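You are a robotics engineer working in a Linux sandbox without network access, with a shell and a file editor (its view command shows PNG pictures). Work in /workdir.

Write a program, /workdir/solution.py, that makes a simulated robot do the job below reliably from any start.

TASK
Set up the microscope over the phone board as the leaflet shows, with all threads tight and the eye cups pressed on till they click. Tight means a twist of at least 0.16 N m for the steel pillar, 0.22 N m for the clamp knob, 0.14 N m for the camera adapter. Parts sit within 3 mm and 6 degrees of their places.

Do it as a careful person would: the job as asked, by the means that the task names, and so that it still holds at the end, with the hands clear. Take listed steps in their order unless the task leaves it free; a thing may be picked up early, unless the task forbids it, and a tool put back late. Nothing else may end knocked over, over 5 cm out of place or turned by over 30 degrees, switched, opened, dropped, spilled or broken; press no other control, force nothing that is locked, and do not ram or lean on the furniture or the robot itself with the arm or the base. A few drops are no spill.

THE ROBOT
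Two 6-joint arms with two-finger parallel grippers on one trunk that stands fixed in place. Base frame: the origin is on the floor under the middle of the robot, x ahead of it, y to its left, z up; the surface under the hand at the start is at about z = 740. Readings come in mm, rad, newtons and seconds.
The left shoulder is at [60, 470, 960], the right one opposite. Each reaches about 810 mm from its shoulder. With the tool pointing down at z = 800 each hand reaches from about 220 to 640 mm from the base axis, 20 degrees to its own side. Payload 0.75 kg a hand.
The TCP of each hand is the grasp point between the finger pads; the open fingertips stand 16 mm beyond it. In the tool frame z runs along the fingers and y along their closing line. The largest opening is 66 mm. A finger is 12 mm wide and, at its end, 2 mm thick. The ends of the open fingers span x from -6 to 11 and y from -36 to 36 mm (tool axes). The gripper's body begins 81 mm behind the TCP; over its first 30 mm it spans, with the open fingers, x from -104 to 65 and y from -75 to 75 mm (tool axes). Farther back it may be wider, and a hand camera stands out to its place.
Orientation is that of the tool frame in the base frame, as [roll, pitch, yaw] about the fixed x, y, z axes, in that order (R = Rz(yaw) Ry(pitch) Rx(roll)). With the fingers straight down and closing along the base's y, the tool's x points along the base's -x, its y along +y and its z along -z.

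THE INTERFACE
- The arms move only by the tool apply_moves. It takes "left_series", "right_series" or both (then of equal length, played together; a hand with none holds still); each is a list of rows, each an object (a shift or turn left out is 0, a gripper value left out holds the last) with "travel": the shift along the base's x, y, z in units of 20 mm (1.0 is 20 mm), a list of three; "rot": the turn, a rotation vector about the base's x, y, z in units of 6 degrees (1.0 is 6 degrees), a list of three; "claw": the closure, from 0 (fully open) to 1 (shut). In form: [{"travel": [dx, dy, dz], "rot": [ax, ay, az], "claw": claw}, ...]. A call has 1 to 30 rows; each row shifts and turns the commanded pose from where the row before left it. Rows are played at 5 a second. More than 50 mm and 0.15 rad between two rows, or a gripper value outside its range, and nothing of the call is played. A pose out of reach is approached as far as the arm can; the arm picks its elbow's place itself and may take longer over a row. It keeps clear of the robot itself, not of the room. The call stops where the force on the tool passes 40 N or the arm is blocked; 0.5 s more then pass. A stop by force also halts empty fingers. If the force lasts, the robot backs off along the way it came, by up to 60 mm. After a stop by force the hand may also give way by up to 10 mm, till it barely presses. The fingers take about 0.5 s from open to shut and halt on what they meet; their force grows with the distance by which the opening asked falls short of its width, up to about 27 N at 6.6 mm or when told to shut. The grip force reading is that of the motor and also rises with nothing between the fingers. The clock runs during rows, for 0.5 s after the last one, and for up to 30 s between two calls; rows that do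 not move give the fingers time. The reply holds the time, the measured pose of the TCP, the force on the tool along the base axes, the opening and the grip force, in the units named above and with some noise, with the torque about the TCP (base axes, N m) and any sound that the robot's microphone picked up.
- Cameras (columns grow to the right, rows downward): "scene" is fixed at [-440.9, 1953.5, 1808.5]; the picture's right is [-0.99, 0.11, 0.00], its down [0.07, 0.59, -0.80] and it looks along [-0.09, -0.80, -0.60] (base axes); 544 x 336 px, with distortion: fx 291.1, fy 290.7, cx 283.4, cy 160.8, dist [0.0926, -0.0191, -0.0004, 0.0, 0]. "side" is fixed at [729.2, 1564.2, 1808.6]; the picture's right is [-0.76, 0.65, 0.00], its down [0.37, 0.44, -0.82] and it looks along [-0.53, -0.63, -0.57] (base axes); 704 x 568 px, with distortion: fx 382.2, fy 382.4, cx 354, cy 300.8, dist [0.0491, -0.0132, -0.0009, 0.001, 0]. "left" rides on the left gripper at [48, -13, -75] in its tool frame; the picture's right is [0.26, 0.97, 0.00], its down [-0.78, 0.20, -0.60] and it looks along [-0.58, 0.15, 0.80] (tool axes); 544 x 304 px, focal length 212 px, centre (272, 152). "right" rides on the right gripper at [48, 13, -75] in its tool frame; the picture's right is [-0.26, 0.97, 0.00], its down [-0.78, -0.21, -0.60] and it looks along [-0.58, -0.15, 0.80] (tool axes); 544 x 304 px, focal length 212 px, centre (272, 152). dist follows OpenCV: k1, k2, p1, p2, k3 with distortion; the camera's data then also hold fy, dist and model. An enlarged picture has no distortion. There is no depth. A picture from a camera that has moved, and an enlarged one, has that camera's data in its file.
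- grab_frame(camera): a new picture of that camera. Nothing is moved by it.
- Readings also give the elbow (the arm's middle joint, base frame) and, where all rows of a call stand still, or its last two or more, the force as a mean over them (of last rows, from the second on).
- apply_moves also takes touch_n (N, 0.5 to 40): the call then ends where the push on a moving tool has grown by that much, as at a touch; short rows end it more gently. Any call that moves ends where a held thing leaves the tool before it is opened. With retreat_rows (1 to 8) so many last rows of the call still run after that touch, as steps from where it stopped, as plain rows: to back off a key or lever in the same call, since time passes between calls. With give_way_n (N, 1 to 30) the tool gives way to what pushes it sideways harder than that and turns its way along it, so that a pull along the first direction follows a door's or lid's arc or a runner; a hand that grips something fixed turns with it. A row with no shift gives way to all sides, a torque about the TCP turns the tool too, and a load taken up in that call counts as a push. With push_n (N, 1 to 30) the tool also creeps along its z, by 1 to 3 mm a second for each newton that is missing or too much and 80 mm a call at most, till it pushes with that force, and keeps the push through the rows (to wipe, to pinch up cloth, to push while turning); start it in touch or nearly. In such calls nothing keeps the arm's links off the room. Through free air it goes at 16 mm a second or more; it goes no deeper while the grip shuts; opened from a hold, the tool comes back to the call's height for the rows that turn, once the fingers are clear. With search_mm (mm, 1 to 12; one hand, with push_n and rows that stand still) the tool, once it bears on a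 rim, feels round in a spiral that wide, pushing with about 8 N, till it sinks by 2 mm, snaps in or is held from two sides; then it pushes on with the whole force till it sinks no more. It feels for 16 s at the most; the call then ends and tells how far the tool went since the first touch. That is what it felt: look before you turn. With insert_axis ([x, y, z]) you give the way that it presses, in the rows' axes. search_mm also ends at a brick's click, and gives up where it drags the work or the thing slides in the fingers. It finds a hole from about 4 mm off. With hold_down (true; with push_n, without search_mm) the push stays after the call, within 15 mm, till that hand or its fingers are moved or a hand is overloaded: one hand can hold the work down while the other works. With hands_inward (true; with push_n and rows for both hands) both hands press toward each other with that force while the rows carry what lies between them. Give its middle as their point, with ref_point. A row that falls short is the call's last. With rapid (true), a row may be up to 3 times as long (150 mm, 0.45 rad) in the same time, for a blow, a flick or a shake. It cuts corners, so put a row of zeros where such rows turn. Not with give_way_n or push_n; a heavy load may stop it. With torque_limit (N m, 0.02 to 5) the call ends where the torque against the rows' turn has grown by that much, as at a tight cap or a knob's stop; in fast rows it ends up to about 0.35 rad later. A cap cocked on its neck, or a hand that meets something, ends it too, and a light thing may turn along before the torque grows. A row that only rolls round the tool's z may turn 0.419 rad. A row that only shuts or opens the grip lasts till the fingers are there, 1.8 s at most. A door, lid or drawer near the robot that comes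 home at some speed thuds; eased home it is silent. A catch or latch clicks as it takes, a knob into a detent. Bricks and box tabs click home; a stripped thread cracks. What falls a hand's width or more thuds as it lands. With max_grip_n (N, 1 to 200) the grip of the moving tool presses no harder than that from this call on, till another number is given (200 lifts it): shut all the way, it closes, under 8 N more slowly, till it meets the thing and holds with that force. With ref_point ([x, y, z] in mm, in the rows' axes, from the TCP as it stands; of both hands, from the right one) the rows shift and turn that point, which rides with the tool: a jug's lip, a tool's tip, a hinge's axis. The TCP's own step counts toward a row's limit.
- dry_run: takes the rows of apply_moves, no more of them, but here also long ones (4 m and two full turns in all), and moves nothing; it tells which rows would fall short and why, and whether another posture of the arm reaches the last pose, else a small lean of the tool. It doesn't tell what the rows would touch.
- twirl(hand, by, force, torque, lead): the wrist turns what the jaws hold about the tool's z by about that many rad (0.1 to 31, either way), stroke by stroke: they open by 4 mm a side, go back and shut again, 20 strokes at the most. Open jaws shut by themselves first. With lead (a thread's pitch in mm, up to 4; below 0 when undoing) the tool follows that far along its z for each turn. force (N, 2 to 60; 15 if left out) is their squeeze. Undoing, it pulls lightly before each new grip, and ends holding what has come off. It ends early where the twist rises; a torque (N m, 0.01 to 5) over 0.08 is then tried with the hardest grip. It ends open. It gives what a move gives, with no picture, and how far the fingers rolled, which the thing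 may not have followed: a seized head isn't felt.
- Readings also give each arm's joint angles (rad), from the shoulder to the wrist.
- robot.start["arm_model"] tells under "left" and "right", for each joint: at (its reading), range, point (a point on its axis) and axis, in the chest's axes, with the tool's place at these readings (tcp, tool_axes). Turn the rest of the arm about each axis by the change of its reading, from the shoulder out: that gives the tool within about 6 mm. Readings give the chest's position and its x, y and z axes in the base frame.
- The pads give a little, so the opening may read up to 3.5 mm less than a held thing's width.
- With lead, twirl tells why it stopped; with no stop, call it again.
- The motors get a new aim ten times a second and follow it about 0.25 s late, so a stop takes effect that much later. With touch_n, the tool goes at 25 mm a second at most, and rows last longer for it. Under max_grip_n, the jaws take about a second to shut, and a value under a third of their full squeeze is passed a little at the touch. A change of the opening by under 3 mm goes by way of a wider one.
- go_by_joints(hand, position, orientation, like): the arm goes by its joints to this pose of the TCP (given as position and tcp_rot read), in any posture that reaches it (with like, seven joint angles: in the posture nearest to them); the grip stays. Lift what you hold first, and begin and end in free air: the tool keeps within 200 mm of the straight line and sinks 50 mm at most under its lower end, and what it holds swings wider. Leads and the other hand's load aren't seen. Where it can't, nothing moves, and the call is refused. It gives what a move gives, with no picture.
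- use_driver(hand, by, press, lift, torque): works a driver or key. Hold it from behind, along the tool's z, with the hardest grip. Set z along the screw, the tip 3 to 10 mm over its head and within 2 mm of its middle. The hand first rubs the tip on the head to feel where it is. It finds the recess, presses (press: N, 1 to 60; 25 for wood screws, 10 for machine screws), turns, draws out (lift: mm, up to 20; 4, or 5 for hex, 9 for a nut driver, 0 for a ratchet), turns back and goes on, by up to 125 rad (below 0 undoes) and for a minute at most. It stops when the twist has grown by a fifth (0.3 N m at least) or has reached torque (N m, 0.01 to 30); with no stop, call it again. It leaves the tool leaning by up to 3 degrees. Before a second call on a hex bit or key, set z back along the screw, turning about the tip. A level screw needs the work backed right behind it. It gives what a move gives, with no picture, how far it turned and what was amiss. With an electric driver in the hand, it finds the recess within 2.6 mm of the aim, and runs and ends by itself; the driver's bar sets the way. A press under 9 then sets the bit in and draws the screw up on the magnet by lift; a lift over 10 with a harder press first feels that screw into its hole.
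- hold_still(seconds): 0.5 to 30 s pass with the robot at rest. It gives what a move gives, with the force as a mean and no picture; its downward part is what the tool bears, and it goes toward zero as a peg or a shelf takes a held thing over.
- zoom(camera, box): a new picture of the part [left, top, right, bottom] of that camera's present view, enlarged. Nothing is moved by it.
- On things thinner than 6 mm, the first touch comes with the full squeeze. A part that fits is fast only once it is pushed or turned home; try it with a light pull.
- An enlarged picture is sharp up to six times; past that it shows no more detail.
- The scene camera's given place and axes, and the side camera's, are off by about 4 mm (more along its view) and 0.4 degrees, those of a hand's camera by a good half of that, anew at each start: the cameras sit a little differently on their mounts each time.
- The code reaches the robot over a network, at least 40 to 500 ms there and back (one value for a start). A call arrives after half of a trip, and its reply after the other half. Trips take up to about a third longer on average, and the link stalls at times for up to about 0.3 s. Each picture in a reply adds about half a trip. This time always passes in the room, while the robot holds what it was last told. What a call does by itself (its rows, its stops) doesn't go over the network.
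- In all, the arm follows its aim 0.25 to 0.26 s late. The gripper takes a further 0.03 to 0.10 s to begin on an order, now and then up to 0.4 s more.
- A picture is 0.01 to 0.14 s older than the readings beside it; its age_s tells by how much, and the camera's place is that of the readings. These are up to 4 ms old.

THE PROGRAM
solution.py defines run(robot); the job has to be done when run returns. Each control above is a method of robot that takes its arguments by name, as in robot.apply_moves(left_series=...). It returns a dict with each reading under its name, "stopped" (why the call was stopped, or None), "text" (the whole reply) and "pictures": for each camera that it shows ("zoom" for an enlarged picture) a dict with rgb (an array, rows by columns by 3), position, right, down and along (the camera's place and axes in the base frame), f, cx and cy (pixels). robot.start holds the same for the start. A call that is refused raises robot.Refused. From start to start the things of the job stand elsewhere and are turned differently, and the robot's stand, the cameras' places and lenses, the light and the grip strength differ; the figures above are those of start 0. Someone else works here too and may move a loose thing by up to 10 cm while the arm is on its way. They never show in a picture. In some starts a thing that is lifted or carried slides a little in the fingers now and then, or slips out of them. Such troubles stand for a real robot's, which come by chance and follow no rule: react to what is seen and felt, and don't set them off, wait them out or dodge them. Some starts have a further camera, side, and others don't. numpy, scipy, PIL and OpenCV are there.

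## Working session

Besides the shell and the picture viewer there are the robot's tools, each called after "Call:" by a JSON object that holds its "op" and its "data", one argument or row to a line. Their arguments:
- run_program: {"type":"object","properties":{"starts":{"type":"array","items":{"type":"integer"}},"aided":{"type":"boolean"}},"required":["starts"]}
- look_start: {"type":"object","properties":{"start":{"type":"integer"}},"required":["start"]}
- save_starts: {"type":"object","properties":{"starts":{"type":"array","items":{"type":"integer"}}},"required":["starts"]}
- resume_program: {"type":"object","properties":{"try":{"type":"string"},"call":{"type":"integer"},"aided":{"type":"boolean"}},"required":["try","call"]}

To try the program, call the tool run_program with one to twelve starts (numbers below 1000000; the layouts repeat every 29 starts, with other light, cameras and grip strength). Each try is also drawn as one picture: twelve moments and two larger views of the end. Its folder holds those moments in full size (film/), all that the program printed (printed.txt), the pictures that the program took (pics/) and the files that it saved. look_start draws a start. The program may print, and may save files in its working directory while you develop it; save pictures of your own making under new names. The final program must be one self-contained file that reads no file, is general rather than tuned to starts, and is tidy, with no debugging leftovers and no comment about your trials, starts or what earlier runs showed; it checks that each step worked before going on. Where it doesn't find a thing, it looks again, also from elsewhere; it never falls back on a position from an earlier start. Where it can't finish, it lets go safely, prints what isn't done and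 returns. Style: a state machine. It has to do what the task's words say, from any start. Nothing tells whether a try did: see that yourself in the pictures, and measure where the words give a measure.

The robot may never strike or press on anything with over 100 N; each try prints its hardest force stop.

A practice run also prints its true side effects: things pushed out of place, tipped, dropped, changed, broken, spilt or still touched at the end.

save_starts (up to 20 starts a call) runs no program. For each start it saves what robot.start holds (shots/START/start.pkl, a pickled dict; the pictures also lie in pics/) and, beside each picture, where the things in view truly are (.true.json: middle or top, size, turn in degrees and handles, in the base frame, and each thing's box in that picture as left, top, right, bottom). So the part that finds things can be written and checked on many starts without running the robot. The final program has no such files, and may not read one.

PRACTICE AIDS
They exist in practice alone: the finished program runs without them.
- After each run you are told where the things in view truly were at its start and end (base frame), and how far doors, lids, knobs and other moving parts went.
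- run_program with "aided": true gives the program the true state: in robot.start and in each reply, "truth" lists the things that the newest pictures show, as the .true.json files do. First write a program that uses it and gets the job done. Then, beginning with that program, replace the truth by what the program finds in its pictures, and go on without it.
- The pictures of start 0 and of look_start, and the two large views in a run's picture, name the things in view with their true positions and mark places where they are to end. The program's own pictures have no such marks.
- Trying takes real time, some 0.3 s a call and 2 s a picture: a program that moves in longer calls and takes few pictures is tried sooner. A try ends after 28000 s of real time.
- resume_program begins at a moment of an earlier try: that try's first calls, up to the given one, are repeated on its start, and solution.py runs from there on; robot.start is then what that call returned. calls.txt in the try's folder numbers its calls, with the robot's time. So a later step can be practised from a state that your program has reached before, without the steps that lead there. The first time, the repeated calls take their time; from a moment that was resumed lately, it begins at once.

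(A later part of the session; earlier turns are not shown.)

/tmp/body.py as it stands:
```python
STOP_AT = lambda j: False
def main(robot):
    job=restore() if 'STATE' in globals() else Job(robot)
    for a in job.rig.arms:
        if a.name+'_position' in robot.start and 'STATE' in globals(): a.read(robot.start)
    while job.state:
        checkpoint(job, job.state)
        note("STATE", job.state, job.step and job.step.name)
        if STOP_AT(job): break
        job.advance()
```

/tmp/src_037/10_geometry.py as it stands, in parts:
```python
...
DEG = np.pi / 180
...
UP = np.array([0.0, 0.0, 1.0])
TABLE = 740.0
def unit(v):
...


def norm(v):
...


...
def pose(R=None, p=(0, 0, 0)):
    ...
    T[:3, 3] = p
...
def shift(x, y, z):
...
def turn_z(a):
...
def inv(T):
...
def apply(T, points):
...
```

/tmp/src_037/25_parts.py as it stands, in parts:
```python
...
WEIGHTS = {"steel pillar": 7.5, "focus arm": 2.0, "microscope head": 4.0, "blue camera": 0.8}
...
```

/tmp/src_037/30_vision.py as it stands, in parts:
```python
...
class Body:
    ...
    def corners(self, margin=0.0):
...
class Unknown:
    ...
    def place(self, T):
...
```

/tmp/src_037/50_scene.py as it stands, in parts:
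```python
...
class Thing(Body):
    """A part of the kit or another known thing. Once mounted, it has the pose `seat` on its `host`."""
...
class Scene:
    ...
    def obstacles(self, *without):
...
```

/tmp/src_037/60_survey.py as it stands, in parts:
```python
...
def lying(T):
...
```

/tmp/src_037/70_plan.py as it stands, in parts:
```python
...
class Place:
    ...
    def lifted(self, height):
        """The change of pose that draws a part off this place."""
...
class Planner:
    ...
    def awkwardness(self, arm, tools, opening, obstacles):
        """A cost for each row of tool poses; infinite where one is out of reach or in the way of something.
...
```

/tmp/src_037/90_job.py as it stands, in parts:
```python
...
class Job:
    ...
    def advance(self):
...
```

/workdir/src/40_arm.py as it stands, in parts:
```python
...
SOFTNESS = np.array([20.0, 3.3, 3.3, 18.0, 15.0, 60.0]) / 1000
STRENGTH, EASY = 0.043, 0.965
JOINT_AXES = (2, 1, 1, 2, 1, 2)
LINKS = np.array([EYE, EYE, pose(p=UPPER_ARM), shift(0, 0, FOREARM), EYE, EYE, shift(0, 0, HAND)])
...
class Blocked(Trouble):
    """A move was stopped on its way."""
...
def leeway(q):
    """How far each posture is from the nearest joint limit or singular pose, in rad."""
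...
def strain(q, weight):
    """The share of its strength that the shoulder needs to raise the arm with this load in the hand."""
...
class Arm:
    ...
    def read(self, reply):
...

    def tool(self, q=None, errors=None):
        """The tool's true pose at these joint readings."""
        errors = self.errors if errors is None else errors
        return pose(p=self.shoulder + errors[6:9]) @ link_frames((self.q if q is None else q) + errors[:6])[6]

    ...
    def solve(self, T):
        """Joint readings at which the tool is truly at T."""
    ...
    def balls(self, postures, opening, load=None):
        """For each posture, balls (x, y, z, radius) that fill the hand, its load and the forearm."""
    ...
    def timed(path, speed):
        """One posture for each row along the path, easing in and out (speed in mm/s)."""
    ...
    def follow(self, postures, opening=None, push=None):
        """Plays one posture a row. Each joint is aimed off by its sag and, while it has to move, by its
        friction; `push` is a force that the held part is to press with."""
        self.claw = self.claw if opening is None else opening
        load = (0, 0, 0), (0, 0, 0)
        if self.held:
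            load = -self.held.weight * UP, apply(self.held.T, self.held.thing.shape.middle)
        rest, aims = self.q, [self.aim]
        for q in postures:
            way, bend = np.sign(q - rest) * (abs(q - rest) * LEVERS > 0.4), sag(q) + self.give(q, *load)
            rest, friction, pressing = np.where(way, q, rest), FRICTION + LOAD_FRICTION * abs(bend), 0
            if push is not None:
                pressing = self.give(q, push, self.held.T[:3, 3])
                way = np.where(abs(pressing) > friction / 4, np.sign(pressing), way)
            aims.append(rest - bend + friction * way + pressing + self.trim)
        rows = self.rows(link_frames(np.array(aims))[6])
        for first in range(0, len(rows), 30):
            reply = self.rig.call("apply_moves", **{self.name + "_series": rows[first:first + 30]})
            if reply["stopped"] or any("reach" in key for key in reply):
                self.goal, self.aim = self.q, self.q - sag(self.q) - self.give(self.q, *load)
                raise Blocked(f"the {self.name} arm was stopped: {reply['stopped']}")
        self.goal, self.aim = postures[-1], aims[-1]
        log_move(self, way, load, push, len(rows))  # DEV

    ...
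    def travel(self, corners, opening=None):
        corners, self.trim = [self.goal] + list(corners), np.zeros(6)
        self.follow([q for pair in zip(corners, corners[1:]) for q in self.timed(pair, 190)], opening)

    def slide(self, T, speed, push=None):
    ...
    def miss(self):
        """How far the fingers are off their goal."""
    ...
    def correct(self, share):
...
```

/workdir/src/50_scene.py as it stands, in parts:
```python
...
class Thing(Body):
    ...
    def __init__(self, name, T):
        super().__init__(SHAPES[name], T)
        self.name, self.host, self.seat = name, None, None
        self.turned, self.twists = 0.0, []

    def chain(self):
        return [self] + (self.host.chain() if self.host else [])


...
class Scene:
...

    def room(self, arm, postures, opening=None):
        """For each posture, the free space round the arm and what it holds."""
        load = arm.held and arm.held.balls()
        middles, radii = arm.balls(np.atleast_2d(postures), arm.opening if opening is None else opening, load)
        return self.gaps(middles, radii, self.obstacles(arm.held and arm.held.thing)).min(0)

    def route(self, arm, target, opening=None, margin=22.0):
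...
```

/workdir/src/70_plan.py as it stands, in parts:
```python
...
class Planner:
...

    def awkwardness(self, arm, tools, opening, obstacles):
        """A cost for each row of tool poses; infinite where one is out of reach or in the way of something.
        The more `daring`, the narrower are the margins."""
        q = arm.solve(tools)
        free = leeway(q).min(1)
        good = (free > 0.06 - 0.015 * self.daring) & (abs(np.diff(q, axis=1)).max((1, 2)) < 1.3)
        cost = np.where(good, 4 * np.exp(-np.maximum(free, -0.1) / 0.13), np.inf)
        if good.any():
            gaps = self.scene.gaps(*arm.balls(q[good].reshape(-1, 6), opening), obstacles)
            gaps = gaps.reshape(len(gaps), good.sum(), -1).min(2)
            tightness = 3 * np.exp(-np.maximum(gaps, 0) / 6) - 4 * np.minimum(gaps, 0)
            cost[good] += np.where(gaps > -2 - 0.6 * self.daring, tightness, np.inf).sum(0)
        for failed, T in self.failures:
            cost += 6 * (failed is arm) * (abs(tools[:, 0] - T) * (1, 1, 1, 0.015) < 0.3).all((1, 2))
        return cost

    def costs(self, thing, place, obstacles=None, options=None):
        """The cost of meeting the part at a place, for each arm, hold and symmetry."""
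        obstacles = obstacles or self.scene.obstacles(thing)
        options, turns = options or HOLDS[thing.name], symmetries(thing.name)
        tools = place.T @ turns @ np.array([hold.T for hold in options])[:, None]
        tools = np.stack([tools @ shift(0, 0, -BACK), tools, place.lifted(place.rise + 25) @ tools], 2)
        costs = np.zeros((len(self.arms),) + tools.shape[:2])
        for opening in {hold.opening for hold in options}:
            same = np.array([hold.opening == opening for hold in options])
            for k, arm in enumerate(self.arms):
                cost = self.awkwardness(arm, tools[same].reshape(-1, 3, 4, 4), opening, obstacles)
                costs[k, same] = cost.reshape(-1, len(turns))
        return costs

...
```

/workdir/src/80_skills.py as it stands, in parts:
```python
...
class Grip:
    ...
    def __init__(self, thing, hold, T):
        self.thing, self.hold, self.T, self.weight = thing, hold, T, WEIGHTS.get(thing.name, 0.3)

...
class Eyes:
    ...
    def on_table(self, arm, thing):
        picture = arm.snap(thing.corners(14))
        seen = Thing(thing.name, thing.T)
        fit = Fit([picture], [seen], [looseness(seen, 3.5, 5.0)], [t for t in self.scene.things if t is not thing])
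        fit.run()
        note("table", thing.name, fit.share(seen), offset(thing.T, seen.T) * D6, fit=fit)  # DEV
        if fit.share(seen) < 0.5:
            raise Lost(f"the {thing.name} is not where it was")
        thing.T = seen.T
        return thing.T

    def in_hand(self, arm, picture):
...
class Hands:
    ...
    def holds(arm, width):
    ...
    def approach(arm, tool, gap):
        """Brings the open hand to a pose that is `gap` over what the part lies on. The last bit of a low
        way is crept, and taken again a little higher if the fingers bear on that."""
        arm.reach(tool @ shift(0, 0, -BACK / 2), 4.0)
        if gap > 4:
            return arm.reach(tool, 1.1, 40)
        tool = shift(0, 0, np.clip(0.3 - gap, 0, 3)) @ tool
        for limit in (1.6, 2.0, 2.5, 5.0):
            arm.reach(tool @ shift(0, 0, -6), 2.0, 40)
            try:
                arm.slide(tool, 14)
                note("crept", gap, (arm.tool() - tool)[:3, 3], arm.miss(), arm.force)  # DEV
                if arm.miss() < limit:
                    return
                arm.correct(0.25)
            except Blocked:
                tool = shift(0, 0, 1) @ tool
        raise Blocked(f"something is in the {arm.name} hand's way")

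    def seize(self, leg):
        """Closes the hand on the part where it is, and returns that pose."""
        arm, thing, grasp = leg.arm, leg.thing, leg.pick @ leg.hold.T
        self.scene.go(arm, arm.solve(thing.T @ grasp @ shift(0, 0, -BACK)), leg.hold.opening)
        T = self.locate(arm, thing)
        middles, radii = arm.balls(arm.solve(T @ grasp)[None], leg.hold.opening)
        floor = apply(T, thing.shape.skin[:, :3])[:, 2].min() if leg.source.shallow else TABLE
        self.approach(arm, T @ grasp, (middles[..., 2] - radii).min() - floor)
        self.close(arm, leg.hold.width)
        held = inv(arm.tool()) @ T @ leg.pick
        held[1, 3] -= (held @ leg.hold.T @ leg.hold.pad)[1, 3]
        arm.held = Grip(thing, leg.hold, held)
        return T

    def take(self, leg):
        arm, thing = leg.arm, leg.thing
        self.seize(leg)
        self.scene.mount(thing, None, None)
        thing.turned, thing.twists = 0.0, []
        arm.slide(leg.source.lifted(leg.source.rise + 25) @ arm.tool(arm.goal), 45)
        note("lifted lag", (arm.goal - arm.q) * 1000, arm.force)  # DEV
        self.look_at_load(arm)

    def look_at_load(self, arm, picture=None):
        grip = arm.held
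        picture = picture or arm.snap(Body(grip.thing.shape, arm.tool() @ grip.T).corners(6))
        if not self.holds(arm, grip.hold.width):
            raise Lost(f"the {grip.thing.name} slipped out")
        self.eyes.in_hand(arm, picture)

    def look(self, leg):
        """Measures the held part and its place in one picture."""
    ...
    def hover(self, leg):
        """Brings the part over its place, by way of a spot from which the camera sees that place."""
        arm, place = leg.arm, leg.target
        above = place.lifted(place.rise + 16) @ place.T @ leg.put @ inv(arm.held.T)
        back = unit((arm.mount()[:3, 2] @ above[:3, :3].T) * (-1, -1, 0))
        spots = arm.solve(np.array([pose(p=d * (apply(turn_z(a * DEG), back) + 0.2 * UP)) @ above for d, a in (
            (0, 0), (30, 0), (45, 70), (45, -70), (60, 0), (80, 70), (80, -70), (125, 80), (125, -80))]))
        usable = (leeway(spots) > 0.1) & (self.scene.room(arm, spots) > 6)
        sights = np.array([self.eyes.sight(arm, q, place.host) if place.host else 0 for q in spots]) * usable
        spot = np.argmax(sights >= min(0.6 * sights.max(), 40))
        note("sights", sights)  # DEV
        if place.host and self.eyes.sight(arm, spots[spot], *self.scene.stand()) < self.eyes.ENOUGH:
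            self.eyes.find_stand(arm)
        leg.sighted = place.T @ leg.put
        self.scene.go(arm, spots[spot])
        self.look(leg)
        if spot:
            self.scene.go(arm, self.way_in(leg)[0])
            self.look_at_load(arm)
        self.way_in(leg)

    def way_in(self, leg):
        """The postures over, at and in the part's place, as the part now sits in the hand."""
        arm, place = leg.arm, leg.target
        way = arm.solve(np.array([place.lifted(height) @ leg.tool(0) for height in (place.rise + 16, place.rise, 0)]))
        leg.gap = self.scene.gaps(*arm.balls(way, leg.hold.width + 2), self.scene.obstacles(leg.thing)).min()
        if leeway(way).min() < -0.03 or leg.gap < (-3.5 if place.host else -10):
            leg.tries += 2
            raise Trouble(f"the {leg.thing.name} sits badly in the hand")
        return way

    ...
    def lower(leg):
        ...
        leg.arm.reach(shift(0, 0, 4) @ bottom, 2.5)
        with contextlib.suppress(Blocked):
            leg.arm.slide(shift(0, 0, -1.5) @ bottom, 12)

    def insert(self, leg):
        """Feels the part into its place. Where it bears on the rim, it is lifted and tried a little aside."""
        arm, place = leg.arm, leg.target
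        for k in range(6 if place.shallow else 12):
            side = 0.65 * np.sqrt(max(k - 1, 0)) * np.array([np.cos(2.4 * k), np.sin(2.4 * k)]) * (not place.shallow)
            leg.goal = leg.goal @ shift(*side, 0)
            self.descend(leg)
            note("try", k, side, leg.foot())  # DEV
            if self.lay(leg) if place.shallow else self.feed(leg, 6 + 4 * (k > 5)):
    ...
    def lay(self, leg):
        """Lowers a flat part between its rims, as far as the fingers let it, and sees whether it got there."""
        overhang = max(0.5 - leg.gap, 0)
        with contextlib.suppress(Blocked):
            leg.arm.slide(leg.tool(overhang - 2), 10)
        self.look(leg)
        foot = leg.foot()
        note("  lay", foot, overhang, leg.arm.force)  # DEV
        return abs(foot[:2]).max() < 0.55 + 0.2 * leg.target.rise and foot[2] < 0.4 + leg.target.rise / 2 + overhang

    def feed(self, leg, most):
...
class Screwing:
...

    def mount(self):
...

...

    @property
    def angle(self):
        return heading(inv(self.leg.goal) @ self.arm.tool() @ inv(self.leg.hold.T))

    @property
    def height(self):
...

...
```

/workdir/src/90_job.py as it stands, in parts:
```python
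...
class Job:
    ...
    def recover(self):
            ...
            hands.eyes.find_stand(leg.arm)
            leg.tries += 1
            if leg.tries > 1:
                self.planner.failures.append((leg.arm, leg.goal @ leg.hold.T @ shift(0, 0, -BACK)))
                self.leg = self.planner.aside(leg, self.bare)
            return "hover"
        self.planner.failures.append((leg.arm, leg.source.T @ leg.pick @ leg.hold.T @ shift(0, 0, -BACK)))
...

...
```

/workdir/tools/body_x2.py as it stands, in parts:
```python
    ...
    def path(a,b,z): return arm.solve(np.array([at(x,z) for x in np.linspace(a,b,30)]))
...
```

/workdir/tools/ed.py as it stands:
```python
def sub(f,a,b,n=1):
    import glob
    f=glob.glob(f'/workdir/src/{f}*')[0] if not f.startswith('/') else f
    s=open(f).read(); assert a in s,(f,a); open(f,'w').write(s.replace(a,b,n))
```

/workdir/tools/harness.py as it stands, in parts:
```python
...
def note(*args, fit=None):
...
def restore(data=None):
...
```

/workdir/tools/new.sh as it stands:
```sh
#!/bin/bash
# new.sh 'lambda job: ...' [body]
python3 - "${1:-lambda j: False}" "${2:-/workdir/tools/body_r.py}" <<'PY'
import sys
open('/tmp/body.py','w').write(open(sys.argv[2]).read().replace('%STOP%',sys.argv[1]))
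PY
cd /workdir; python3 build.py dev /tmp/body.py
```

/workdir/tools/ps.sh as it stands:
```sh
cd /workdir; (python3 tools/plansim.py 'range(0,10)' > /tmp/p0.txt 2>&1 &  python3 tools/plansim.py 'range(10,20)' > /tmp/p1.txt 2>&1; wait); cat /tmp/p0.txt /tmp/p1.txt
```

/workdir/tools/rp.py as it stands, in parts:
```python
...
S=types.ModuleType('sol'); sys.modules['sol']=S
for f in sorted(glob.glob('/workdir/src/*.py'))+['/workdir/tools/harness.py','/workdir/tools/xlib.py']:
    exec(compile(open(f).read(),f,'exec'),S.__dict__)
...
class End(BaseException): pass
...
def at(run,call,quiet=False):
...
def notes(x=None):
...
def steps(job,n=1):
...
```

View /tmp/m.png

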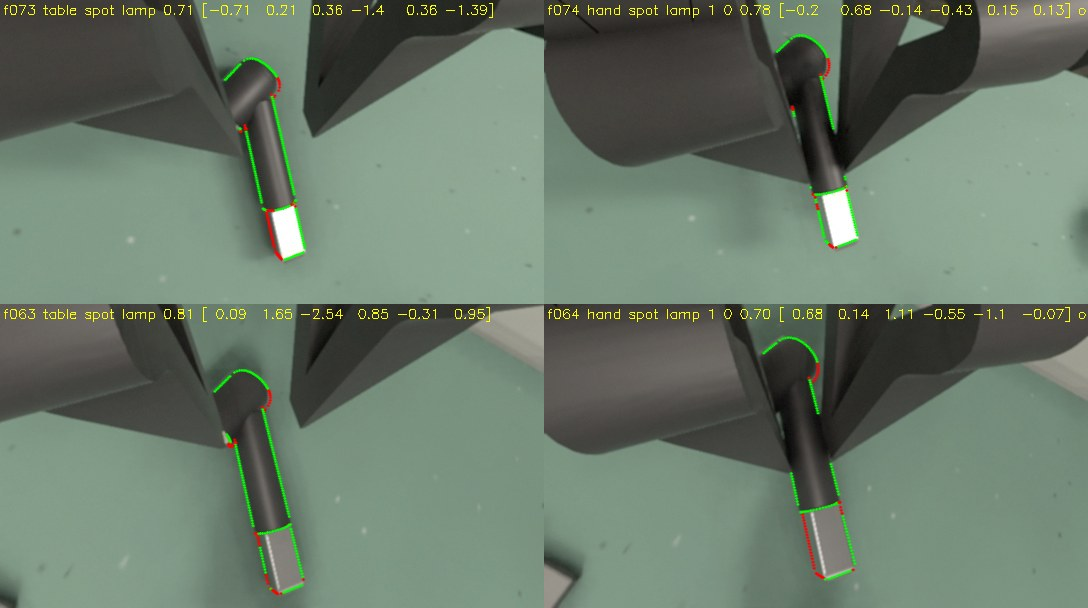

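```bash
cd /workdir && cat > /tmp/t2.py <<'EOF'
import sys; sys.path.insert(0,'/workdir/tools')
from rp import *
for s in (0,3,5,13,1,4,6,7):
    run=f'037_start{s}'
    for f in sorted(glob.glob(f'/workdir/runs/{run}/state_*_take.pkl')):
        call=int(os.path.basename(f).split('_')[1])
        job=S.restore(open(f,'rb').read()) if 0 else None
        try: job=at(run,call,True)
        except Exception as e: print('x',f,e); continue
        if job.state!='take' or job.leg.source.host or job.leg.thing.name not in sys.argv[1:]: continue
        leg=job.leg; out={}
        def approach(arm,tool,gap):
            T=leg.thing.T; out['floor']=S.apply(T,leg.thing.shape.skin[:,:3])[:,2].min()-S.TABLE; out['gap']=gap; out['tool']=tool
            raise End('x')
        job.hands.approach=approach
        try: job.advance()
        except End: pass
        lines=[l for l in open(f'/workdir/runs/{run}/notes.txt') if 'crept' in l and call<int(re.match(r'\[(\d+)',l).group(1))<call+18]
        lags=[float(re.findall(r'\[([^\]]*)\]',l)[1].split()[2]) for l in lines]
        if out: print(s,call,leg.thing.name,leg.arm.name,'tilt',leg.hold.tilt,leg.hold.point[2],'floor %.1f gap %.1f'%(out['floor'],out['gap']),'lag',lags,'fing at contact %.1f'%(out['floor']+max(out['gap'],min(0.3,out['gap']+3))+(np.min(lags) if lags else 0)),leg.thing.T[:2,3].astype(int),flush=True)
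EOF
tools/py /tmp/t2.py 'spot lamp' 'brass washer' 2>&1 | tail -60
```

```text
0 187 spot lamp right tilt -58 28.0 floor 1.8 gap -1.5 lag [-0.11, 0.09] fing at contact 2.0 [ 307 -224]
0 215 spot lamp right tilt -90 23.0 floor 3.5 gap 0.8 lag [4.76, 4.68, 4.77, 4.97] fing at contact 9.0 [ 668 -324]
0 242 spot lamp right tilt 130 23.0 floor 1.6 gap 8.7 lag [] fing at contact 10.3 [ 668 -328]
0 262 spot lamp left tilt 70 38.0 floor -3.2 gap 3.9 lag [0.08, -0.12] fing at contact 0.6 [345 -37]
0 675 brass washer right tilt 42 2.2 floor -2.5 gap 0.2 lag [0.41, 0.53] fing at contact -1.8 [337 138]
3 241 spot lamp right tilt 60 28.0 floor -0.2 gap -1.5 lag [2.35, 1.95, 1.85, 1.94] fing at contact 1.9 [ 332 -323]
3 270 spot lamp right tilt -90 38.0 floor -1.3 gap 3.4 lag [-0.17] fing at contact 2.0 [ 331 -316]
3 288 spot lamp right tilt 50 28.0 floor -0.4 gap 1.9 lag [1.4, 1.61, 1.3] fing at contact 2.9 [ 383 -174]
3 345 spot lamp right tilt -58 28.0 floor 2.1 gap 2.1 lag [-0.15, -0.26] fing at contact 3.9 [336 -61]
3 718 brass washer right tilt 32 2.2 floor -0.2 gap 0.3 lag [0.86] fing at contact 1.0 [ 673 -191]
5 154 spot lamp right tilt -90 38.0 floor -0.8 gap 3.5 lag [0.45] fing at contact 3.1 [ 335 -363]
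5 172 spot lamp right tilt 50 28.0 floor -1.1 gap 1.8 lag [0.93] fing at contact 1.6 [277 -29]
5 225 spot lamp right tilt 60 28.0 floor -1.8 gap 3.3 lag [0.6] fing at contact 2.1 [ 301 -308]
5 575 brass washer left tilt 0 2.2 floor -1.0 gap 1.0 lag [0.49] fing at contact 0.5 [465 306]
5 595 brass washer right tilt 32 2.2 floor -0.2 gap 0.3 lag [0.48, 0.4, 0.6] fing at contact 0.6 [288   0]
13 207 spot lamp right tilt 70 38.0 floor 0.3 gap 1.8 lag [1.48, 1.47, 1.61] fing at contact 3.6 [ 478 -468]
13 267 spot lamp right tilt 60 28.0 floor -1.2 gap 1.8 lag [2.19, 2.33, 1.9, 2.2] fing at contact 2.5 [ 387 -374]
13 631 brass washer left tilt 0 2.2 floor 0.7 gap 1.0 lag [-0.49, -0.05] fing at contact 1.2 [295 325]
13 653 brass washer right tilt 42 2.2 floor -2.0 gap 0.1 lag [0.35, 0.51, 0.6] fing at contact -1.3 [347 114]
1 218 spot lamp right tilt 50 28.0 floor -1.4 gap 3.6 lag [0.5] fing at contact 2.7 [ 662 -293]
1 282 spot lamp right tilt 60 28.0 floor -3.1 gap 2.4 lag [2.12, 2.03, 2.31, 2.23] fing at contact 1.4 [ 586 -454]
1 635 brass washer right tilt 22 2.2 floor 0.4 gap 0.5 lag [-0.05, 0.15] fing at contact 0.8 [312  49]
4 315 spot lamp right tilt 70 38.0 floor 1.1 gap 2.0 lag [0.76] fing at contact 3.8 [ 662 -384]
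4 368 spot lamp right tilt -90 38.0 floor 0.2 gap 1.4 lag [2.23, 2.34, 2.26] fing at contact 3.8 [ 703 -418]
4 394 spot lamp right tilt 50 28.0 floor -0.7 gap 1.9 lag [1.13, 1.02] fing at contact 2.3 [278 -30]
4 990 brass washer left tilt 0 2.2 floor 0.6 gap 1.0 lag [0.01] fing at contact 1.6 [348 273]
4 1011 brass washer right tilt 32 2.2 floor 0.2 gap 0.3 lag [1.45, 1.25, 1.49, 1.47] fing at contact 1.7 [287   0]
6 183 spot lamp right tilt 90 38.0 floor -8.3 gap 2.8 lag [4.71, 4.6, 4.92, 4.53] fing at contact -1.0 [ 678 -503]
6 208 spot lamp right tilt 90 38.0 floor -5.3 gap 3.6 lag [1.23, 1.04] fing at contact -0.6 [ 541 -604]
6 228 spot lamp right tilt 50 28.0 floor -2.6 gap 3.3 lag [0.33, 0.13] fing at contact 0.9 [ 404 -598]
6 257 spot lamp right tilt 50 28.0 floor -0.9 gap 3.7 lag [1.05, 0.14] fing at contact 3.0 [243 -61]
6 401 spot lamp right tilt -90 38.0 floor -1.8 gap 3.9 lag [1.31, -0.53] fing at contact 1.5 [ 505 -458]
6 424 spot lamp right tilt 60 28.0 floor -2.6 gap 1.3 lag [1.97, 1.88, 1.99, 2.13] fing at contact 0.6 [ 508 -463]
6 732 brass washer right tilt -25 2.2 floor 0.9 gap 0.4 lag [0.53, 0.51] fing at contact 1.8 [ 366 -226]
7 212 spot lamp right tilt 70 38.0 floor -0.8 gap 4.1 lag [] fing at contact 3.3 [ 336 -412]
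7 238 spot lamp right tilt 70 38.0 floor 0.2 gap 4.1 lag [] fing at contact 4.2 [ 282 -401]
7 299 spot lamp right tilt 60 28.0 floor -0.6 gap 3.0 lag [0.27] fing at contact 2.6 [ 396 -172]
7 624 brass washer right tilt 42 2.2 floor -1.1 gap 0.1 lag [0.79] fing at contact -0.0 [326 192]
```

```bash
cd /workdir && cat > /tmp/e2.py <<'EOF'
import sys; sys.path.insert(0,'/workdir/tools')
from ed import sub
# strain
sub('40','STRENGTH, EASY = 0.043, 0.965\n','STRENGTH, EASY, HARD = 0.043, 0.965, 0.985\n')
sub('40','''        corners, self.trim = [self.goal] + list(corners), np.zeros(6)
        self.follow([q for pair in zip(corners, corners[1:]) for q in self.timed(pair, 190)], opening)
''','''        postures, self.trim = [], np.zeros(6)
        for a, b in zip([self.goal] + corners, corners):
            heavy = b[1] < a[1] and strain(np.linspace(a, b, 9), self.load).max() > 0.92
            postures += self.timed((a, b), 60 if heavy else 190)
        self.follow(postures, opening)
''')
sub('40','''    def tool(self, q=None, errors=None):''','''    @property
    def load(self):
        return self.held.weight if self.held else 0.0

    def tool(self, q=None, errors=None):''')
sub('40','''        load = (0, 0, 0), (0, 0, 0)
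        if self.held:
            load = -self.held.weight * UP, apply(self.held.T, self.held.thing.shape.middle)
''','''        load = -self.load * UP, apply(self.held.T, self.held.thing.shape.middle) if self.held else np.zeros(3)
''')
sub('50','''    def room(self, arm, postures, opening=None):
        """For each posture, the free space round the arm and what it holds."""
        load = arm.held and arm.held.balls()
        middles, radii = arm.balls(np.atleast_2d(postures), arm.opening if opening is None else opening, load)
        return self.gaps(middles, radii, self.obstacles(arm.held and arm.held.thing)).min(0)
''','''    def clearance(self, arm, postures, opening):
        """For each posture, the free space round the arm and what it holds."""
        middles, radii = arm.balls(postures, opening, arm.held and arm.held.balls())
        return self.gaps(middles, radii, self.obstacles(arm.held and arm.held.thing)).min(0)

    def room(self, arm, postures, opening):
        """Like clearance, but the end of the shoulder's strength counts as an obstacle too."""
        return np.minimum(self.clearance(arm, postures, opening), 600 * (1 - strain(postures, arm.load)))
''')
sub('80','self.scene.room(arm, spots) > 6','self.scene.room(arm, spots, arm.opening) > 6')
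sub('70','def awkwardness(self, arm, tools, opening, obstacles):','def awkwardness(self, arm, tools, opening, obstacles, weight=0.0):')
sub('70','''        cost = np.where(good, 4 * np.exp(-np.maximum(free, -0.1) / 0.13), np.inf)
''','''        cost = np.where(good, 4 * np.exp(-np.maximum(free, -0.1) / 0.13), np.inf)
        cost += 170 * np.maximum(strain(q[:, 1], weight) - HARD, 0)
''')
sub('70','cost = self.awkwardness(arm, tools[same].reshape(-1, 3, 4, 4), opening, obstacles)','cost = self.awkwardness(arm, tools[same].reshape(-1, 3, 4, 4), opening, obstacles, thing.weight)')
sub('50','''        self.name, self.host, self.seat = name, None, None
''','''        self.name, self.weight, self.host, self.seat = name, WEIGHTS.get(name, 0.3), None, None
''')
sub('80','thing, hold, T, WEIGHTS.get(thing.name, 0.3)','thing, hold, T, thing.weight')
sub('80','''        thing.turned, thing.twists = 0.0, []
        arm.slide(''','''        thing.turned, thing.twists = 0.0, []
        if not leg.source.host and strain(arm.goal, arm.load) > HARD:
            self.haul(arm)
        arm.slide(''')
sub('80','''    def look_at_load(self, arm, picture=None):''','''    def haul(self, arm):
        """Draws a load that is too heavy to be raised so far out over the table, till it no longer is."""
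        start = shift(0, 0, 4) @ arm.tool(arm.goal)
        inward, ways = unit((arm.shoulder - start[:3, 3]) * (1, 1, 0)), []
        for angle in range(-60, 61, 15):
            way = arm.solve(np.array([pose(p=d * apply(turn_z(angle * DEG), inward)) @ start for d in range(0, 170, 6)]))
            way = way[:np.argmax(strain(way, arm.load) < EASY) + 1]
            if len(way) > 1 and leeway(way).min() > 0:
                gaps = self.scene.gaps(*arm.balls(way, arm.opening, arm.held.balls()), self.scene.obstacles(arm.held.thing))
                ways.append((min(gaps[1:].min(initial=15), 15) - len(way) / 4, gaps.min(), way))
        merit, gap, way = max(ways, key=lambda each: each[0], default=(0, 0, None))
        note("haul", merit, gap, 0 if way is None else len(way), strain(arm.goal, arm.load))  # DEV
        if gap > 0:
            arm.follow(arm.timed(np.vstack([arm.goal, way]), 25))

    def look_at_load(self, arm, picture=None):''')
# way in
sub('80','''        way = arm.solve(np.array([place.lifted(height) @ leg.tool(0) for height in (place.rise + 16, place.rise, 0)]))
        leg.gap = self.scene.gaps(*arm.balls(way, leg.hold.width + 2), self.scene.obstacles(leg.thing)).min()
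''','''        lifts = np.array([place.lifted(height) for height in (place.rise + 16, place.rise, 0)])
        way, known = (arm.solve(lifts @ goal @ inv(arm.held.T)) for goal in (leg.goal, place.T @ leg.put))
        leg.gap = self.scene.gaps(*arm.balls(known, leg.hold.width + 2), self.scene.obstacles(leg.thing)).min()
''')
sub('80','''        overhang = max(0.5 - leg.gap, 0)
        with contextlib.suppress(Blocked):
            leg.arm.slide(leg.tool(overhang - 2), 10)
        self.look(leg)
        foot = leg.foot()
        note("  lay", foot, overhang, leg.arm.force)  # DEV
        return abs(foot[:2]).max() < 0.55 + 0.2 * leg.target.rise and foot[2] < 0.4 + leg.target.rise / 2 + overhang
''','''        with contextlib.suppress(Blocked):
            leg.arm.slide(leg.tool(max(-leg.gap - 0.8, -2)), 10)
        self.look(leg)
        foot, rise = leg.foot(), leg.target.rise
        note("  lay", foot, leg.gap, leg.arm.force)  # DEV
        return abs(foot[:2]).max() < 0.55 + 0.2 * rise and foot[2] < max(0.4 + rise / 2, 1.8 - leg.gap)
''')
# occupied stop
sub('80','''            leg.arm.slide(shift(0, 0, -1.5) @ bottom, 12)
''','''            leg.arm.slide(shift(0, 0, -1.5) @ bottom, 12)
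        if (leg.arm.tool() - bottom)[2, 3] > 8:
            raise Blocked(f"something lies under the {leg.thing.name}")
''')
sub('80','''            foot = leg.foot()
            if norm(foot[:2]) < 15 and foot[2] < leg.target.rise + 14:
                tops = [leg.target.lifted(leg.target.rise + more - foot[2]) @ arm.tool() for more in (16, 10, 4)]
''','''            depth = leg.target.rise - leg.foot()[2] if leg.target.host else 0.0
            if norm(leg.foot()[:2]) < 15 and depth > -14:
                tops = [leg.target.lifted(depth + more) @ arm.tool() for more in (16, 10, 4)]
''')
sub('90','''            leg.tries += 1
            if leg.tries > 1:
''','''            leg.tries += 1
            if not leg.target.host:
                self.bare = self.bare[np.linalg.norm(self.bare[:, :2] - leg.target.T[:2, 3], axis=1) > 60]
            if leg.tries > 1 or not leg.target.host:
''')
# lamps
sub('80','''        thing.T = seen.T
        return thing.T
''','''        ray, sunk = seen.middle - picture.T[:3, 3], TABLE - 0.5 - seen.bottom()
        thing.T = pose(p=ray / ray[2] * sunk) @ seen.T if lying(seen.T) and sunk > 0 else seen.T
        return thing.T
''')
sub('50','''    def chain(self):''','''    def bottom(self):
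        return apply(self.T, self.shape.skin[:, :3])[:, 2].min()

    def chain(self):''')
sub('80','''        floor = apply(T, thing.shape.skin[:, :3])[:, 2].min() if leg.source.shallow else TABLE
''','''        floor = Thing(thing.name, T).bottom() if leg.source.shallow else TABLE
''')
sub('80','''            try:
                arm.slide(tool, 14)
                note("crept", gap, (arm.tool() - tool)[:3, 3], arm.miss(), arm.force)  # DEV
                if arm.miss() < limit:
                    return
                arm.correct(0.25)
            except Blocked:
                tool = shift(0, 0, 1) @ tool
''','''            with contextlib.suppress(Blocked):
                arm.slide(tool, 14)
                note("crept", gap, (arm.tool() - tool)[:3, 3], arm.miss(), arm.force)  # DEV
                if arm.miss() < limit:
                    return
            lag = (arm.tool() - tool)[2, 3]
            if lag > 1.4:
                tool = shift(0, 0, min(lag - 0.7, 1.2)) @ tool
            else:
                arm.correct(0.25)
''')
EOF
python3 /tmp/e2.py && grep -n "\.room(" src/*.py tools/*.py | cut -c1-150; cat tools/smoke.py; cat tools/harness.py | head -120
```

```text
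src/50_scene.py:93:        tight = self.room(arm, ends, opening) - 1.5
src/50_scene.py:101:            return all((self.room(arm, way[part], opening) > need[part]).all()
src/50_scene.py:149:        return postures[self.room(arm, postures, opening) > margin] if len(postures) else postures
src/80_skills.py:253:        usable = (leeway(spots) > 0.1) & (self.scene.room(arm, spots, arm.opening) > 6)
"""smoke.py RUN: advances each saved state of a run once, offline, to catch crashes"""
from rp import *
import time,traceback,io,contextlib
run=sys.argv[1]; every=int(sys.argv[2]) if len(sys.argv)>2 else 1
fs=sorted(glob.glob('/workdir/runs/%s/state_*'%run.replace('_','_start'))); seen={}
for f in fs:
    c,tag=re.search(r'state_(\d+)_(.*)\.pkl',f).groups(); seen[tag]=seen.get(tag,0)+1
    if tag in('find_base','calibrate','survey') or (seen[tag]-1)%every: continue
    job=at(run,int(c),True); job=S.restore(open(f,'rb').read())
    try:
        with contextlib.redirect_stdout(io.StringIO()): steps(job,1)
    except Exception: print(c,tag,traceback.format_exc()[-400:])
print(seen)
# ---------------------------------------------------------------- development harness
import pickle, time, zlib, base64, io, traceback, hashlib
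np.set_printoptions(precision=2, suppress=True, linewidth=200)
class Dev:
    robot = None; count = 0; t0 = time.process_time(); shots = 0; quiet = False; dir = ''; state = ''
def overlay(fit, text=''):
    ims = []
    for pic in fit.pictures[:4]:
        im = (255 * (pic.rgb[..., ::-1] / 255.) ** 0.7).astype(np.uint8)
        for b in fit.bodies:
            x, px, n, w, _ = pic.outline(b, fit.solids)
            if len(x) == 0: continue
            pl, cl = pic.crossings(px, n, 3); hit = (cl * np.exp(-0.5 * (pl / 1.2) ** 2)).max(1)
            for p, h in zip(px, hit):
                cv2.circle(im, tuple(np.round(p * 16).astype(int).tolist()), 12, (0, 255, 0) if h > 0.35 else (0, 0, 255), -1, cv2.LINE_AA, 4)
        ims.append(im[::-1, ::-1].copy())
    im = np.vstack(ims); cv2.putText(im, text[:70], (3, 14), 0, 0.45, (0, 255, 255), 1)
    return im
def fmt(a):
    if isinstance(a, (float, np.floating)): return '%.2f' % a
    return str(a).replace('\n', ' ')
def note(*args, fit=None):
    text = ' '.join(fmt(a) for a in args)
    tag = ''
    if fit is not None and not Dev.quiet:
        Dev.shots += 1; tag = 'f%03d ' % Dev.shots
        cv2.imwrite(Dev.dir + 'f%03d.jpg' % Dev.shots, overlay(fit, tag + text), [cv2.IMWRITE_JPEG_QUALITY, 88])
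    with open(Dev.dir + 'notes.txt', 'a') as f:
        f.write('[%d %.0fs cpu%.0f] %s%s\n' % (Dev.count, Dev.robot.time if Dev.robot else 0, time.process_time() - Dev.t0, tag, text))
class Logged:
    def __init__(self, robot):
        self._r, self.Refused, self.start, self.time, self.truth = robot, robot.Refused, robot.start, 0, []
        Dev.robot = self; self._log('start', {}, robot.start)
    def _log(self, name, kw, r):
        if isinstance(r, dict):
            self.time = r.get('time_s', self.time); self.truth = r.get('truth', self.truth)
            r = dict(r); r['pictures'] = {k: {**p, 'rgb': hashlib.md5(np.ascontiguousarray(p['rgb'])).hexdigest()} for k, p in r.get('pictures', {}).items()}
        with open(Dev.dir + 'calls.pkl', 'ab') as f: pickle.dump((name, kw, r), f)
    def __getattr__(self, name):
        def call(**kw):
            Dev.count += 1
            try: r = getattr(self._r, name)(**kw)
            except self.Refused as e:
                self._log(name, kw, str(e)); note('REFUSED', name, str(e)[:200]); raise
            self._log(name, kw, r)
            known = ('stops so far', 'time_s', 'position', 'tcp_rot', 'force', 'moment', 'grip_width', 'joint angles', 'elbow', 'chest axes', 'joints allow', 'head pan')
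            odd = [l for l in r['text'].split('\n') if not any(k in l.split(':')[0] for k in known)]
            if name not in ('zoom', 'grab_frame') and (odd or r['stopped']): note('REPLY', name, r['stopped'], ' | '.join(odd)[:400])
            return r
        return call
class Packer(pickle.Pickler):
    def persistent_id(self, o):
        if isinstance(o, Logged): return 'robot'
        if isinstance(o, Shape):
            for k, s in SHAPES.items():
                if s is o: return 'shape:' + k
        if isinstance(o, Picture): return 'none'
        if isinstance(o, type) and globals().get(o.__name__) is o and o.__module__ == Dev.__module__: return 'class:' + o.__name__
class Unpacker(pickle.Unpickler):
    def persistent_load(self, k):
        if k == 'robot': return Dev.robot
        if k == 'none': return None
        return SHAPES[k[6:]] if k.startswith('shape:') else globals()[k[6:]]
def log_move(arm, way, load, push, rows):
    with open(Dev.dir + 'moves.pkl', 'ab') as f: pickle.dump(dict(n=Dev.count, arm=arm.name, goal=arm.goal, aim=arm.aim, q=arm.q, way=way, load=load, push=push, rows=rows, trim=arm.trim, state=Dev.state), f)
def save_survey(pictures):
    pickle.dump([dict(rgb=cv2.imencode('.png',p.rgb)[1],T=p.T,f=p.f,centre=p.centre,tint=p.tint,blockers=[b.T for b in p.blockers]) for p in pictures],open(Dev.dir+'survey%04d.pkl'%Dev.count,'wb'))
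def checkpoint(state, tag):
    Dev.state = tag
    with open(Dev.dir + 'state_%04d_%s.pkl' % (Dev.count, tag.replace(' ', '_')), 'wb') as f: Packer(f).dump((Dev.count, state))
def restore(data=None):
    Dev.count, state = Unpacker(io.BytesIO(data or zlib.decompress(base64.b64decode(STATE)))).load()
    state.planner.__dict__.setdefault('daring', 0)
    if state.leg: state.leg.__dict__.setdefault('gap', 0.0); state.leg.__dict__.setdefault('sighted', state.leg.goal)
    return state
def run(robot):
    try: main(Logged(robot))
    except Exception: note(traceback.format_exc()); print(traceback.format_exc()[-150:])
```

```bash
cd /workdir && cat > /tmp/e3.py <<'EOF'
import sys; sys.path.insert(0,'/workdir/tools')
from ed import sub
sub('50','''        return np.minimum(self.clearance(arm, postures, opening), 600 * (1 - strain(postures, arm.load)))
''','''        spare = np.maximum(600 * (1 - strain(postures, arm.load)), 1)
        return np.minimum(self.clearance(arm, postures, opening), spare)
''')
sub('/workdir/tools/harness.py',"    state.planner.__dict__.setdefault('daring', 0)\n","    for t in state.scene.things: t.weight = WEIGHTS.get(t.name, 0.3)\n")
EOF
python3 /tmp/e3.py; tools/new.sh 'lambda j: False'; ls runs/037_start3/ | grep state_03 | tr '\n' ' '; python3 tools/n.py 037_3 360 420 -k 'plan |STATE|lifted' | cut -c1-170; tools/py tools/smoke.py 037_5 3; bash tools/ps.sh
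```

```text
2930 lines
state_0304_hover.pkl state_0307_put.pkl state_0316_release.pkl state_0318_check.pkl state_0319_plan.pkl state_0319_take.pkl state_0330_hover.pkl state_0333_put.pkl state_0342_release.pkl state_0344_check.pkl state_0345_plan.pkl state_0345_take.pkl state_0359_hover.pkl state_0363_put.pkl state_0374_release.pkl state_0376_check.pkl state_0377_plan.pkl state_0377_take.pkl state_0392_hover.pkl state_0393_recover.pkl state_0394_recover.pkl state_0395_recover.pkl state_0398_hover.pkl 363 STATE put spot lamp
374 STATE release spot lamp
376 STATE check spot lamp
377 STATE plan spot lamp
377 plan steel pillar left tilt 85 hold 10 total 14.07 pick 1.01 put 0.04 stop 4 [288. -118. 740.]
377 STATE take steel pillar
391 lifted lag [-0.16 -43.17 11.76 3.83 -16.51 -1.68] [19.5 -17.1 -15.2]
392 STATE hover steel pillar
393 STATE recover steel pillar
394 STATE recover steel pillar
395 STATE recover steel pillar
398 STATE hover steel pillar
401 STATE put steel pillar
404 STATE release steel pillar
407 STATE plan steel pillar
407 plan steel pillar right tilt 45 hold 2 total 4.71 pick 0.03 put 4.27 stop 0 [592.3 -63.35 758.]
407 STATE take steel pillar
419 lifted lag [0.28 3.48 0.72 -7.36 -3.59 5.58] [-1.3 -0.7 -7.8]
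420 STATE hover steel pillar
{'find_base': 1, 'calibrate': 1, 'survey': 1, 'clear': 1, 'plan': 27, 'take': 22, 'hover': 22, 'put': 22, 'release': 22, 'check': 17, 'screw': 3, 'align': 4, 'press': 2, 'finish': 1}
0 [518 -65] 24 99s mat:r12 boar:l0 boar:r12 lamp:r-58(6,4) lamp:r50 lamp:r110 lamp:l50 lamp:l50 pill:l33 pill:r45/94 coll:l45 coll:r35 arm:l22 arm:r42 wash:r42 knob:l0 knob:r45/84(1,6) head:r42 adap:r45/124 came:r35 eyep:r15 eyep:r0 cup:r0 cup:r0
1 [ 455 -108] 21 23s *coll:r45 mat:l0 mat:r22 boar:l42(2,9) lamp:r50 lamp:r50 lamp:r-58 pill:l33 pill:r33/165 coll:r25 arm:l0 arm:r32 wash:r22 knob:r45/144 head:r32 adap:r15/205 came:r25 eyep:r0 eyep:r0 cup:r12 cup:r0
2 [520 -60] 21 36s mat:l0 mat:r12 boar:l0 boar:r12 lamp:r70(6,4) lamp:r50 lamp:r70 pill:r45/94 coll:l55 arm:l12 arm:r42 wash:r42 knob:l15 knob:r45/84(1,6) head:r32 adap:r45/124 came:r35 eyep:r15 eyep:r0 cup:r22 cup:r0
3 [515 -63] 22 22s *head:r12 mat:l0 mat:r12 boar:l42(2,10) lamp:r60(6,8) lamp:r50 lamp:r-58 pill:l77(16,0) pill:r45/105 coll:l55 arm:l22 arm:r42 wash:r42 knob:l0 knob:r45/84(1,6) head:r32 adap:r45/124 came:r35 eyep:r0 eyep:r0 cup:r0 cup:r0
4 [520 -70] 23 37s mat:l0 mat:r12 boar:r32(2,6) lamp:r-90(6,4) lamp:r50 lamp:r50 lamp:r60 pill:l33 pill:r45/100 coll:r35 arm:l12 arm:r42 wash:l0 wash:r42 knob:l0 knob:r45/84(1,6) head:r32 adap:r45/130 came:r35 eyep:r15 eyep:r0 cup:r0 cup:r12
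5 [520 -63] 22 22s mat:r12 boar:r42(2,6) lamp:r-90 lamp:r50 lamp:r50 lamp:r60 pill:l33 pill:r45/94 coll:l0 coll:r45 arm:l32 arm:r42 wash:l0 wash:r42 knob:r45/84(2,6) head:r32 adap:r45/124 came:r35 eyep:r55 eyep:r0 cup:r0 cup:r12
6 [516 -98] 22 25s mat:r0 boar:l0 boar:r12 lamp:r90 lamp:r50 lamp:r50 lamp:r-90 lamp:r60 pill:l33 pill:r39/109 coll:r35 arm:l22 arm:r42 wash:r32 knob:r45/109 head:r32 adap:r45/144 came:r35 eyep:r35 eyep:r0 cup:r12 cup:r0
7 [520 -66] 22 13s *coll:r45(9,2) mat:l0 mat:r12 boar:l0 boar:r12 lamp:r70 lamp:r50 lamp:r60 pill:l33 pill:r45/94 coll:r45 arm:l12 arm:r42 wash:r42 knob:r45/84(1,6) head:r32 adap:r45/124 came:r35 eyep:r25 eyep:r0 cup:r0 cup:r0
8 [ 470 -135] 21 13s *eyep:r35 mat:r0 boar:l0 boar:r0 lamp:r50 lamp:r50 lamp:r60 pill:l52 pill:r33/165 coll:r25 arm:l0 arm:r22 wash:r22 knob:r45/149 head:r12 adap:r35/189 came:r15 eyep:r15 eyep:r0 cup:r-25 cup:r0
9 [ 462 -107] 23 36s mat:l42(3,6) boar:l0 boar:r0 lamp:r90 lamp:r50 lamp:r50 lamp:r110 lamp:r50 pill:l33 pill:r39/154 coll:l55 arm:r12 arm:r32 wash:r22 knob:l0 knob:r45/144 head:r22 adap:r15/189 came:r25 eyep:r15 eyep:r0 cup:r12 cup:r0
10 [500 -80] 21 19s mat:l0 mat:r0 boar:l0 boar:r0 lamp:r50 lamp:r50 lamp:r70 pill:r39/115 coll:l55 arm:l0 arm:r42 FAIL(brass washer [618 -63] src inf tgt 1) knob:l0 knob:r45/105 head:r32 adap:r45/144 came:r35 eyep:r25 eyep:r0 cup:r22 cup:r12
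11 [474 -58] 20 17s mat:l-25(3,6) boar:l-25(3,8) lamp:r50 lamp:r50 lamp:r60 pill:l33 pill:r39/119 coll:l55 arm:l12 arm:r42 wash:l32 wash:r32 knob:r45/109 head:r32 adap:r45/149 came:r35 eyep:r15 eyep:r0 cup:r12 cup:r0
12 [505 -72] 20 20s mat:r42 boar:l42(2,10) lamp:r-50(6,5) lamp:r50 lamp:r60 pill:l39 pill:r45/115 coll:l55 arm:l0 arm:r42 wash:r32(6,2) knob:l25 knob:r45/100 head:r32 adap:r45/134 came:r35 eyep:r15 eyep:r0 cup:r0 cup:r0
13 [518 -65] 22 35s *coll:r48(12,1) mat:r32 boar:l0 boar:r12 lamp:r70 lamp:r50 lamp:r60(6,1) pill:r45/94 coll:r45 arm:l0 arm:r42 wash:l0 wash:r42 knob:l0 knob:r45/84(1,6) head:r32 adap:r45/124 came:r35 eyep:r0 eyep:r0 cup:r0 cup:r0
14 [ 466 -165] 19 20s mat:r0 boar:r-25 lamp:r60 lamp:r50 lamp:r50 pill:r33/185 coll:r25 arm:l0 arm:r22 wash:l22 wash:r12 knob:r45/165 head:r12 adap:r15/234 came:r15 eyep:r0 eyep:r0 cup:r0 cup:r0
15 [518 -65] 24 23s mat:l0 mat:r12 boar:l0 boar:r12 lamp:r50 lamp:r50 lamp:r60 pill:l33 pill:r45/94 coll:l0 coll:r35 arm:l22 arm:r42 wash:l42 wash:r42 knob:l15 knob:r45/84(1,6) head:r32 adap:r45/124 came:r35 eyep:r0 eyep:r0 cup:r32 cup:r0
16 [467 -65] 18 17s mat:r0 boar:l32(2,8) lamp:r50 lamp:r50 lamp:r60 pill:r39/130 coll:l55 arm:l0 arm:r42 wash:r32 knob:r45/119 head:r22 adap:r45/160 came:r25 eyep:r15 eyep:r0 cup:r12 cup:r0
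17 [518 -65] 21 19s mat:r32 boar:l0 boar:r12 lamp:r70 lamp:r50 lamp:r50 pill:l45 pill:r45/94 coll:r35 arm:l0 arm:r42 wash:r42 knob:l0 knob:r45/84(1,6) head:r32 adap:r45/124 came:r35 eyep:r15 eyep:r0 cup:r0 cup:r0
18 [ 467 -116] 21 30s mat:r12 boar:r22 lamp:r-50 lamp:r-55 lamp:r60 pill:r33/154 coll:l0 coll:r35 arm:l0 arm:r42 wash:l0 wash:r22 knob:l0 knob:r35/140 head:r22 adap:r15/194 came:r25 eyep:r15 eyep:r0 cup:r12 cup:r0
19 [516 -75] 22 21s mat:l0 mat:r12 boar:l0 boar:r12 lamp:r50 lamp:r50 lamp:r90 lamp:r60 pill:l33 pill:r45/105 coll:r35 arm:l42 arm:r42 wash:r32(6,2) knob:r45/94 head:r32 adap:r35/119 came:r35 eyep:r0 eyep:r0 cup:r22 cup:r0
```

```bash
cd /workdir && cat > /tmp/t3.py <<'EOF'
import sys; sys.path.insert(0,'/workdir/tools')
from rp import *
job=at('037_3',377); print(job.state); steps(job,1); notes()
EOF
tools/py /tmp/t3.py; cat tools/res.sh tools/new.sh; cat tools/body_r.py tools/body_f.py 2>/dev/null | head -40
```

```text
take
END call 392: apply_moves
[383 0s cpu0] f001 table steel pillar 0.83 [-3.19 0.04 0.4 -0.01 -0.04 0. ]
[390 0s cpu0] close 19.50 19.90 33.00
[390 0s cpu0] haul 11.75 3.47 13 1.06
#!/bin/bash
# res.sh RUN CALL 'lambda job: ...' [body]
f=$(ls -t /workdir/runs/$1/state_$(printf %04d $2)_*.pkl | head -1)
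python3 - "$3" "${4:-/workdir/tools/body_r.py}" <<'PY'
import sys
open('/tmp/body.py','w').write(open(sys.argv[2]).read().replace('%STOP%',sys.argv[1]))
PY
cd /workdir; echo $f; python3 build.py dev /tmp/body.py $f
#!/bin/bash
# new.sh 'lambda job: ...' [body]
python3 - "${1:-lambda j: False}" "${2:-/workdir/tools/body_r.py}" <<'PY'
import sys
open('/tmp/body.py','w').write(open(sys.argv[2]).read().replace('%STOP%',sys.argv[1]))
PY
cd /workdir; python3 build.py dev /tmp/body.py
STOP_AT = %STOP%
def main(robot):
    job=restore() if 'STATE' in globals() else Job(robot)
    for a in job.rig.arms:
        if a.name+'_position' in robot.start and 'STATE' in globals(): a.read(robot.start)
    while job.state:
        checkpoint(job, job.state)
        note("STATE", job.state, job.step and job.step.name)
        if STOP_AT(job): break
        job.advance()
def refresh(job):
    for s,n in zip(job.steps,leaflet()): s.rise,s.fastening=n.rise,n.fastening
    if job.leg and job.leg.target.host: job.leg.target=job.place_of(job.step)
    job.alignments=0
STOP_AT = %STOP%
def main(robot):
    job=resumed(robot); refresh(job)
    while job.state:
        checkpoint(job, job.state)
        note("STATE", job.state, job.step and job.step.name)
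        if STOP_AT(job): break
        job.advance()
```

```bash
cd /workdir && tools/new.sh 'lambda j: False' && rm -rf /tmp/src_038 && cp -r src /tmp/src_038 && nproc && free -g | head -2 && df -h /workdir | tail -1
```

```text
2930 lines
2
               total        used        free      shared  buff/cache   available
Mem:               3           0           3           0           0           3
/dev/vda        252G  8.0G   74G  10% /
```

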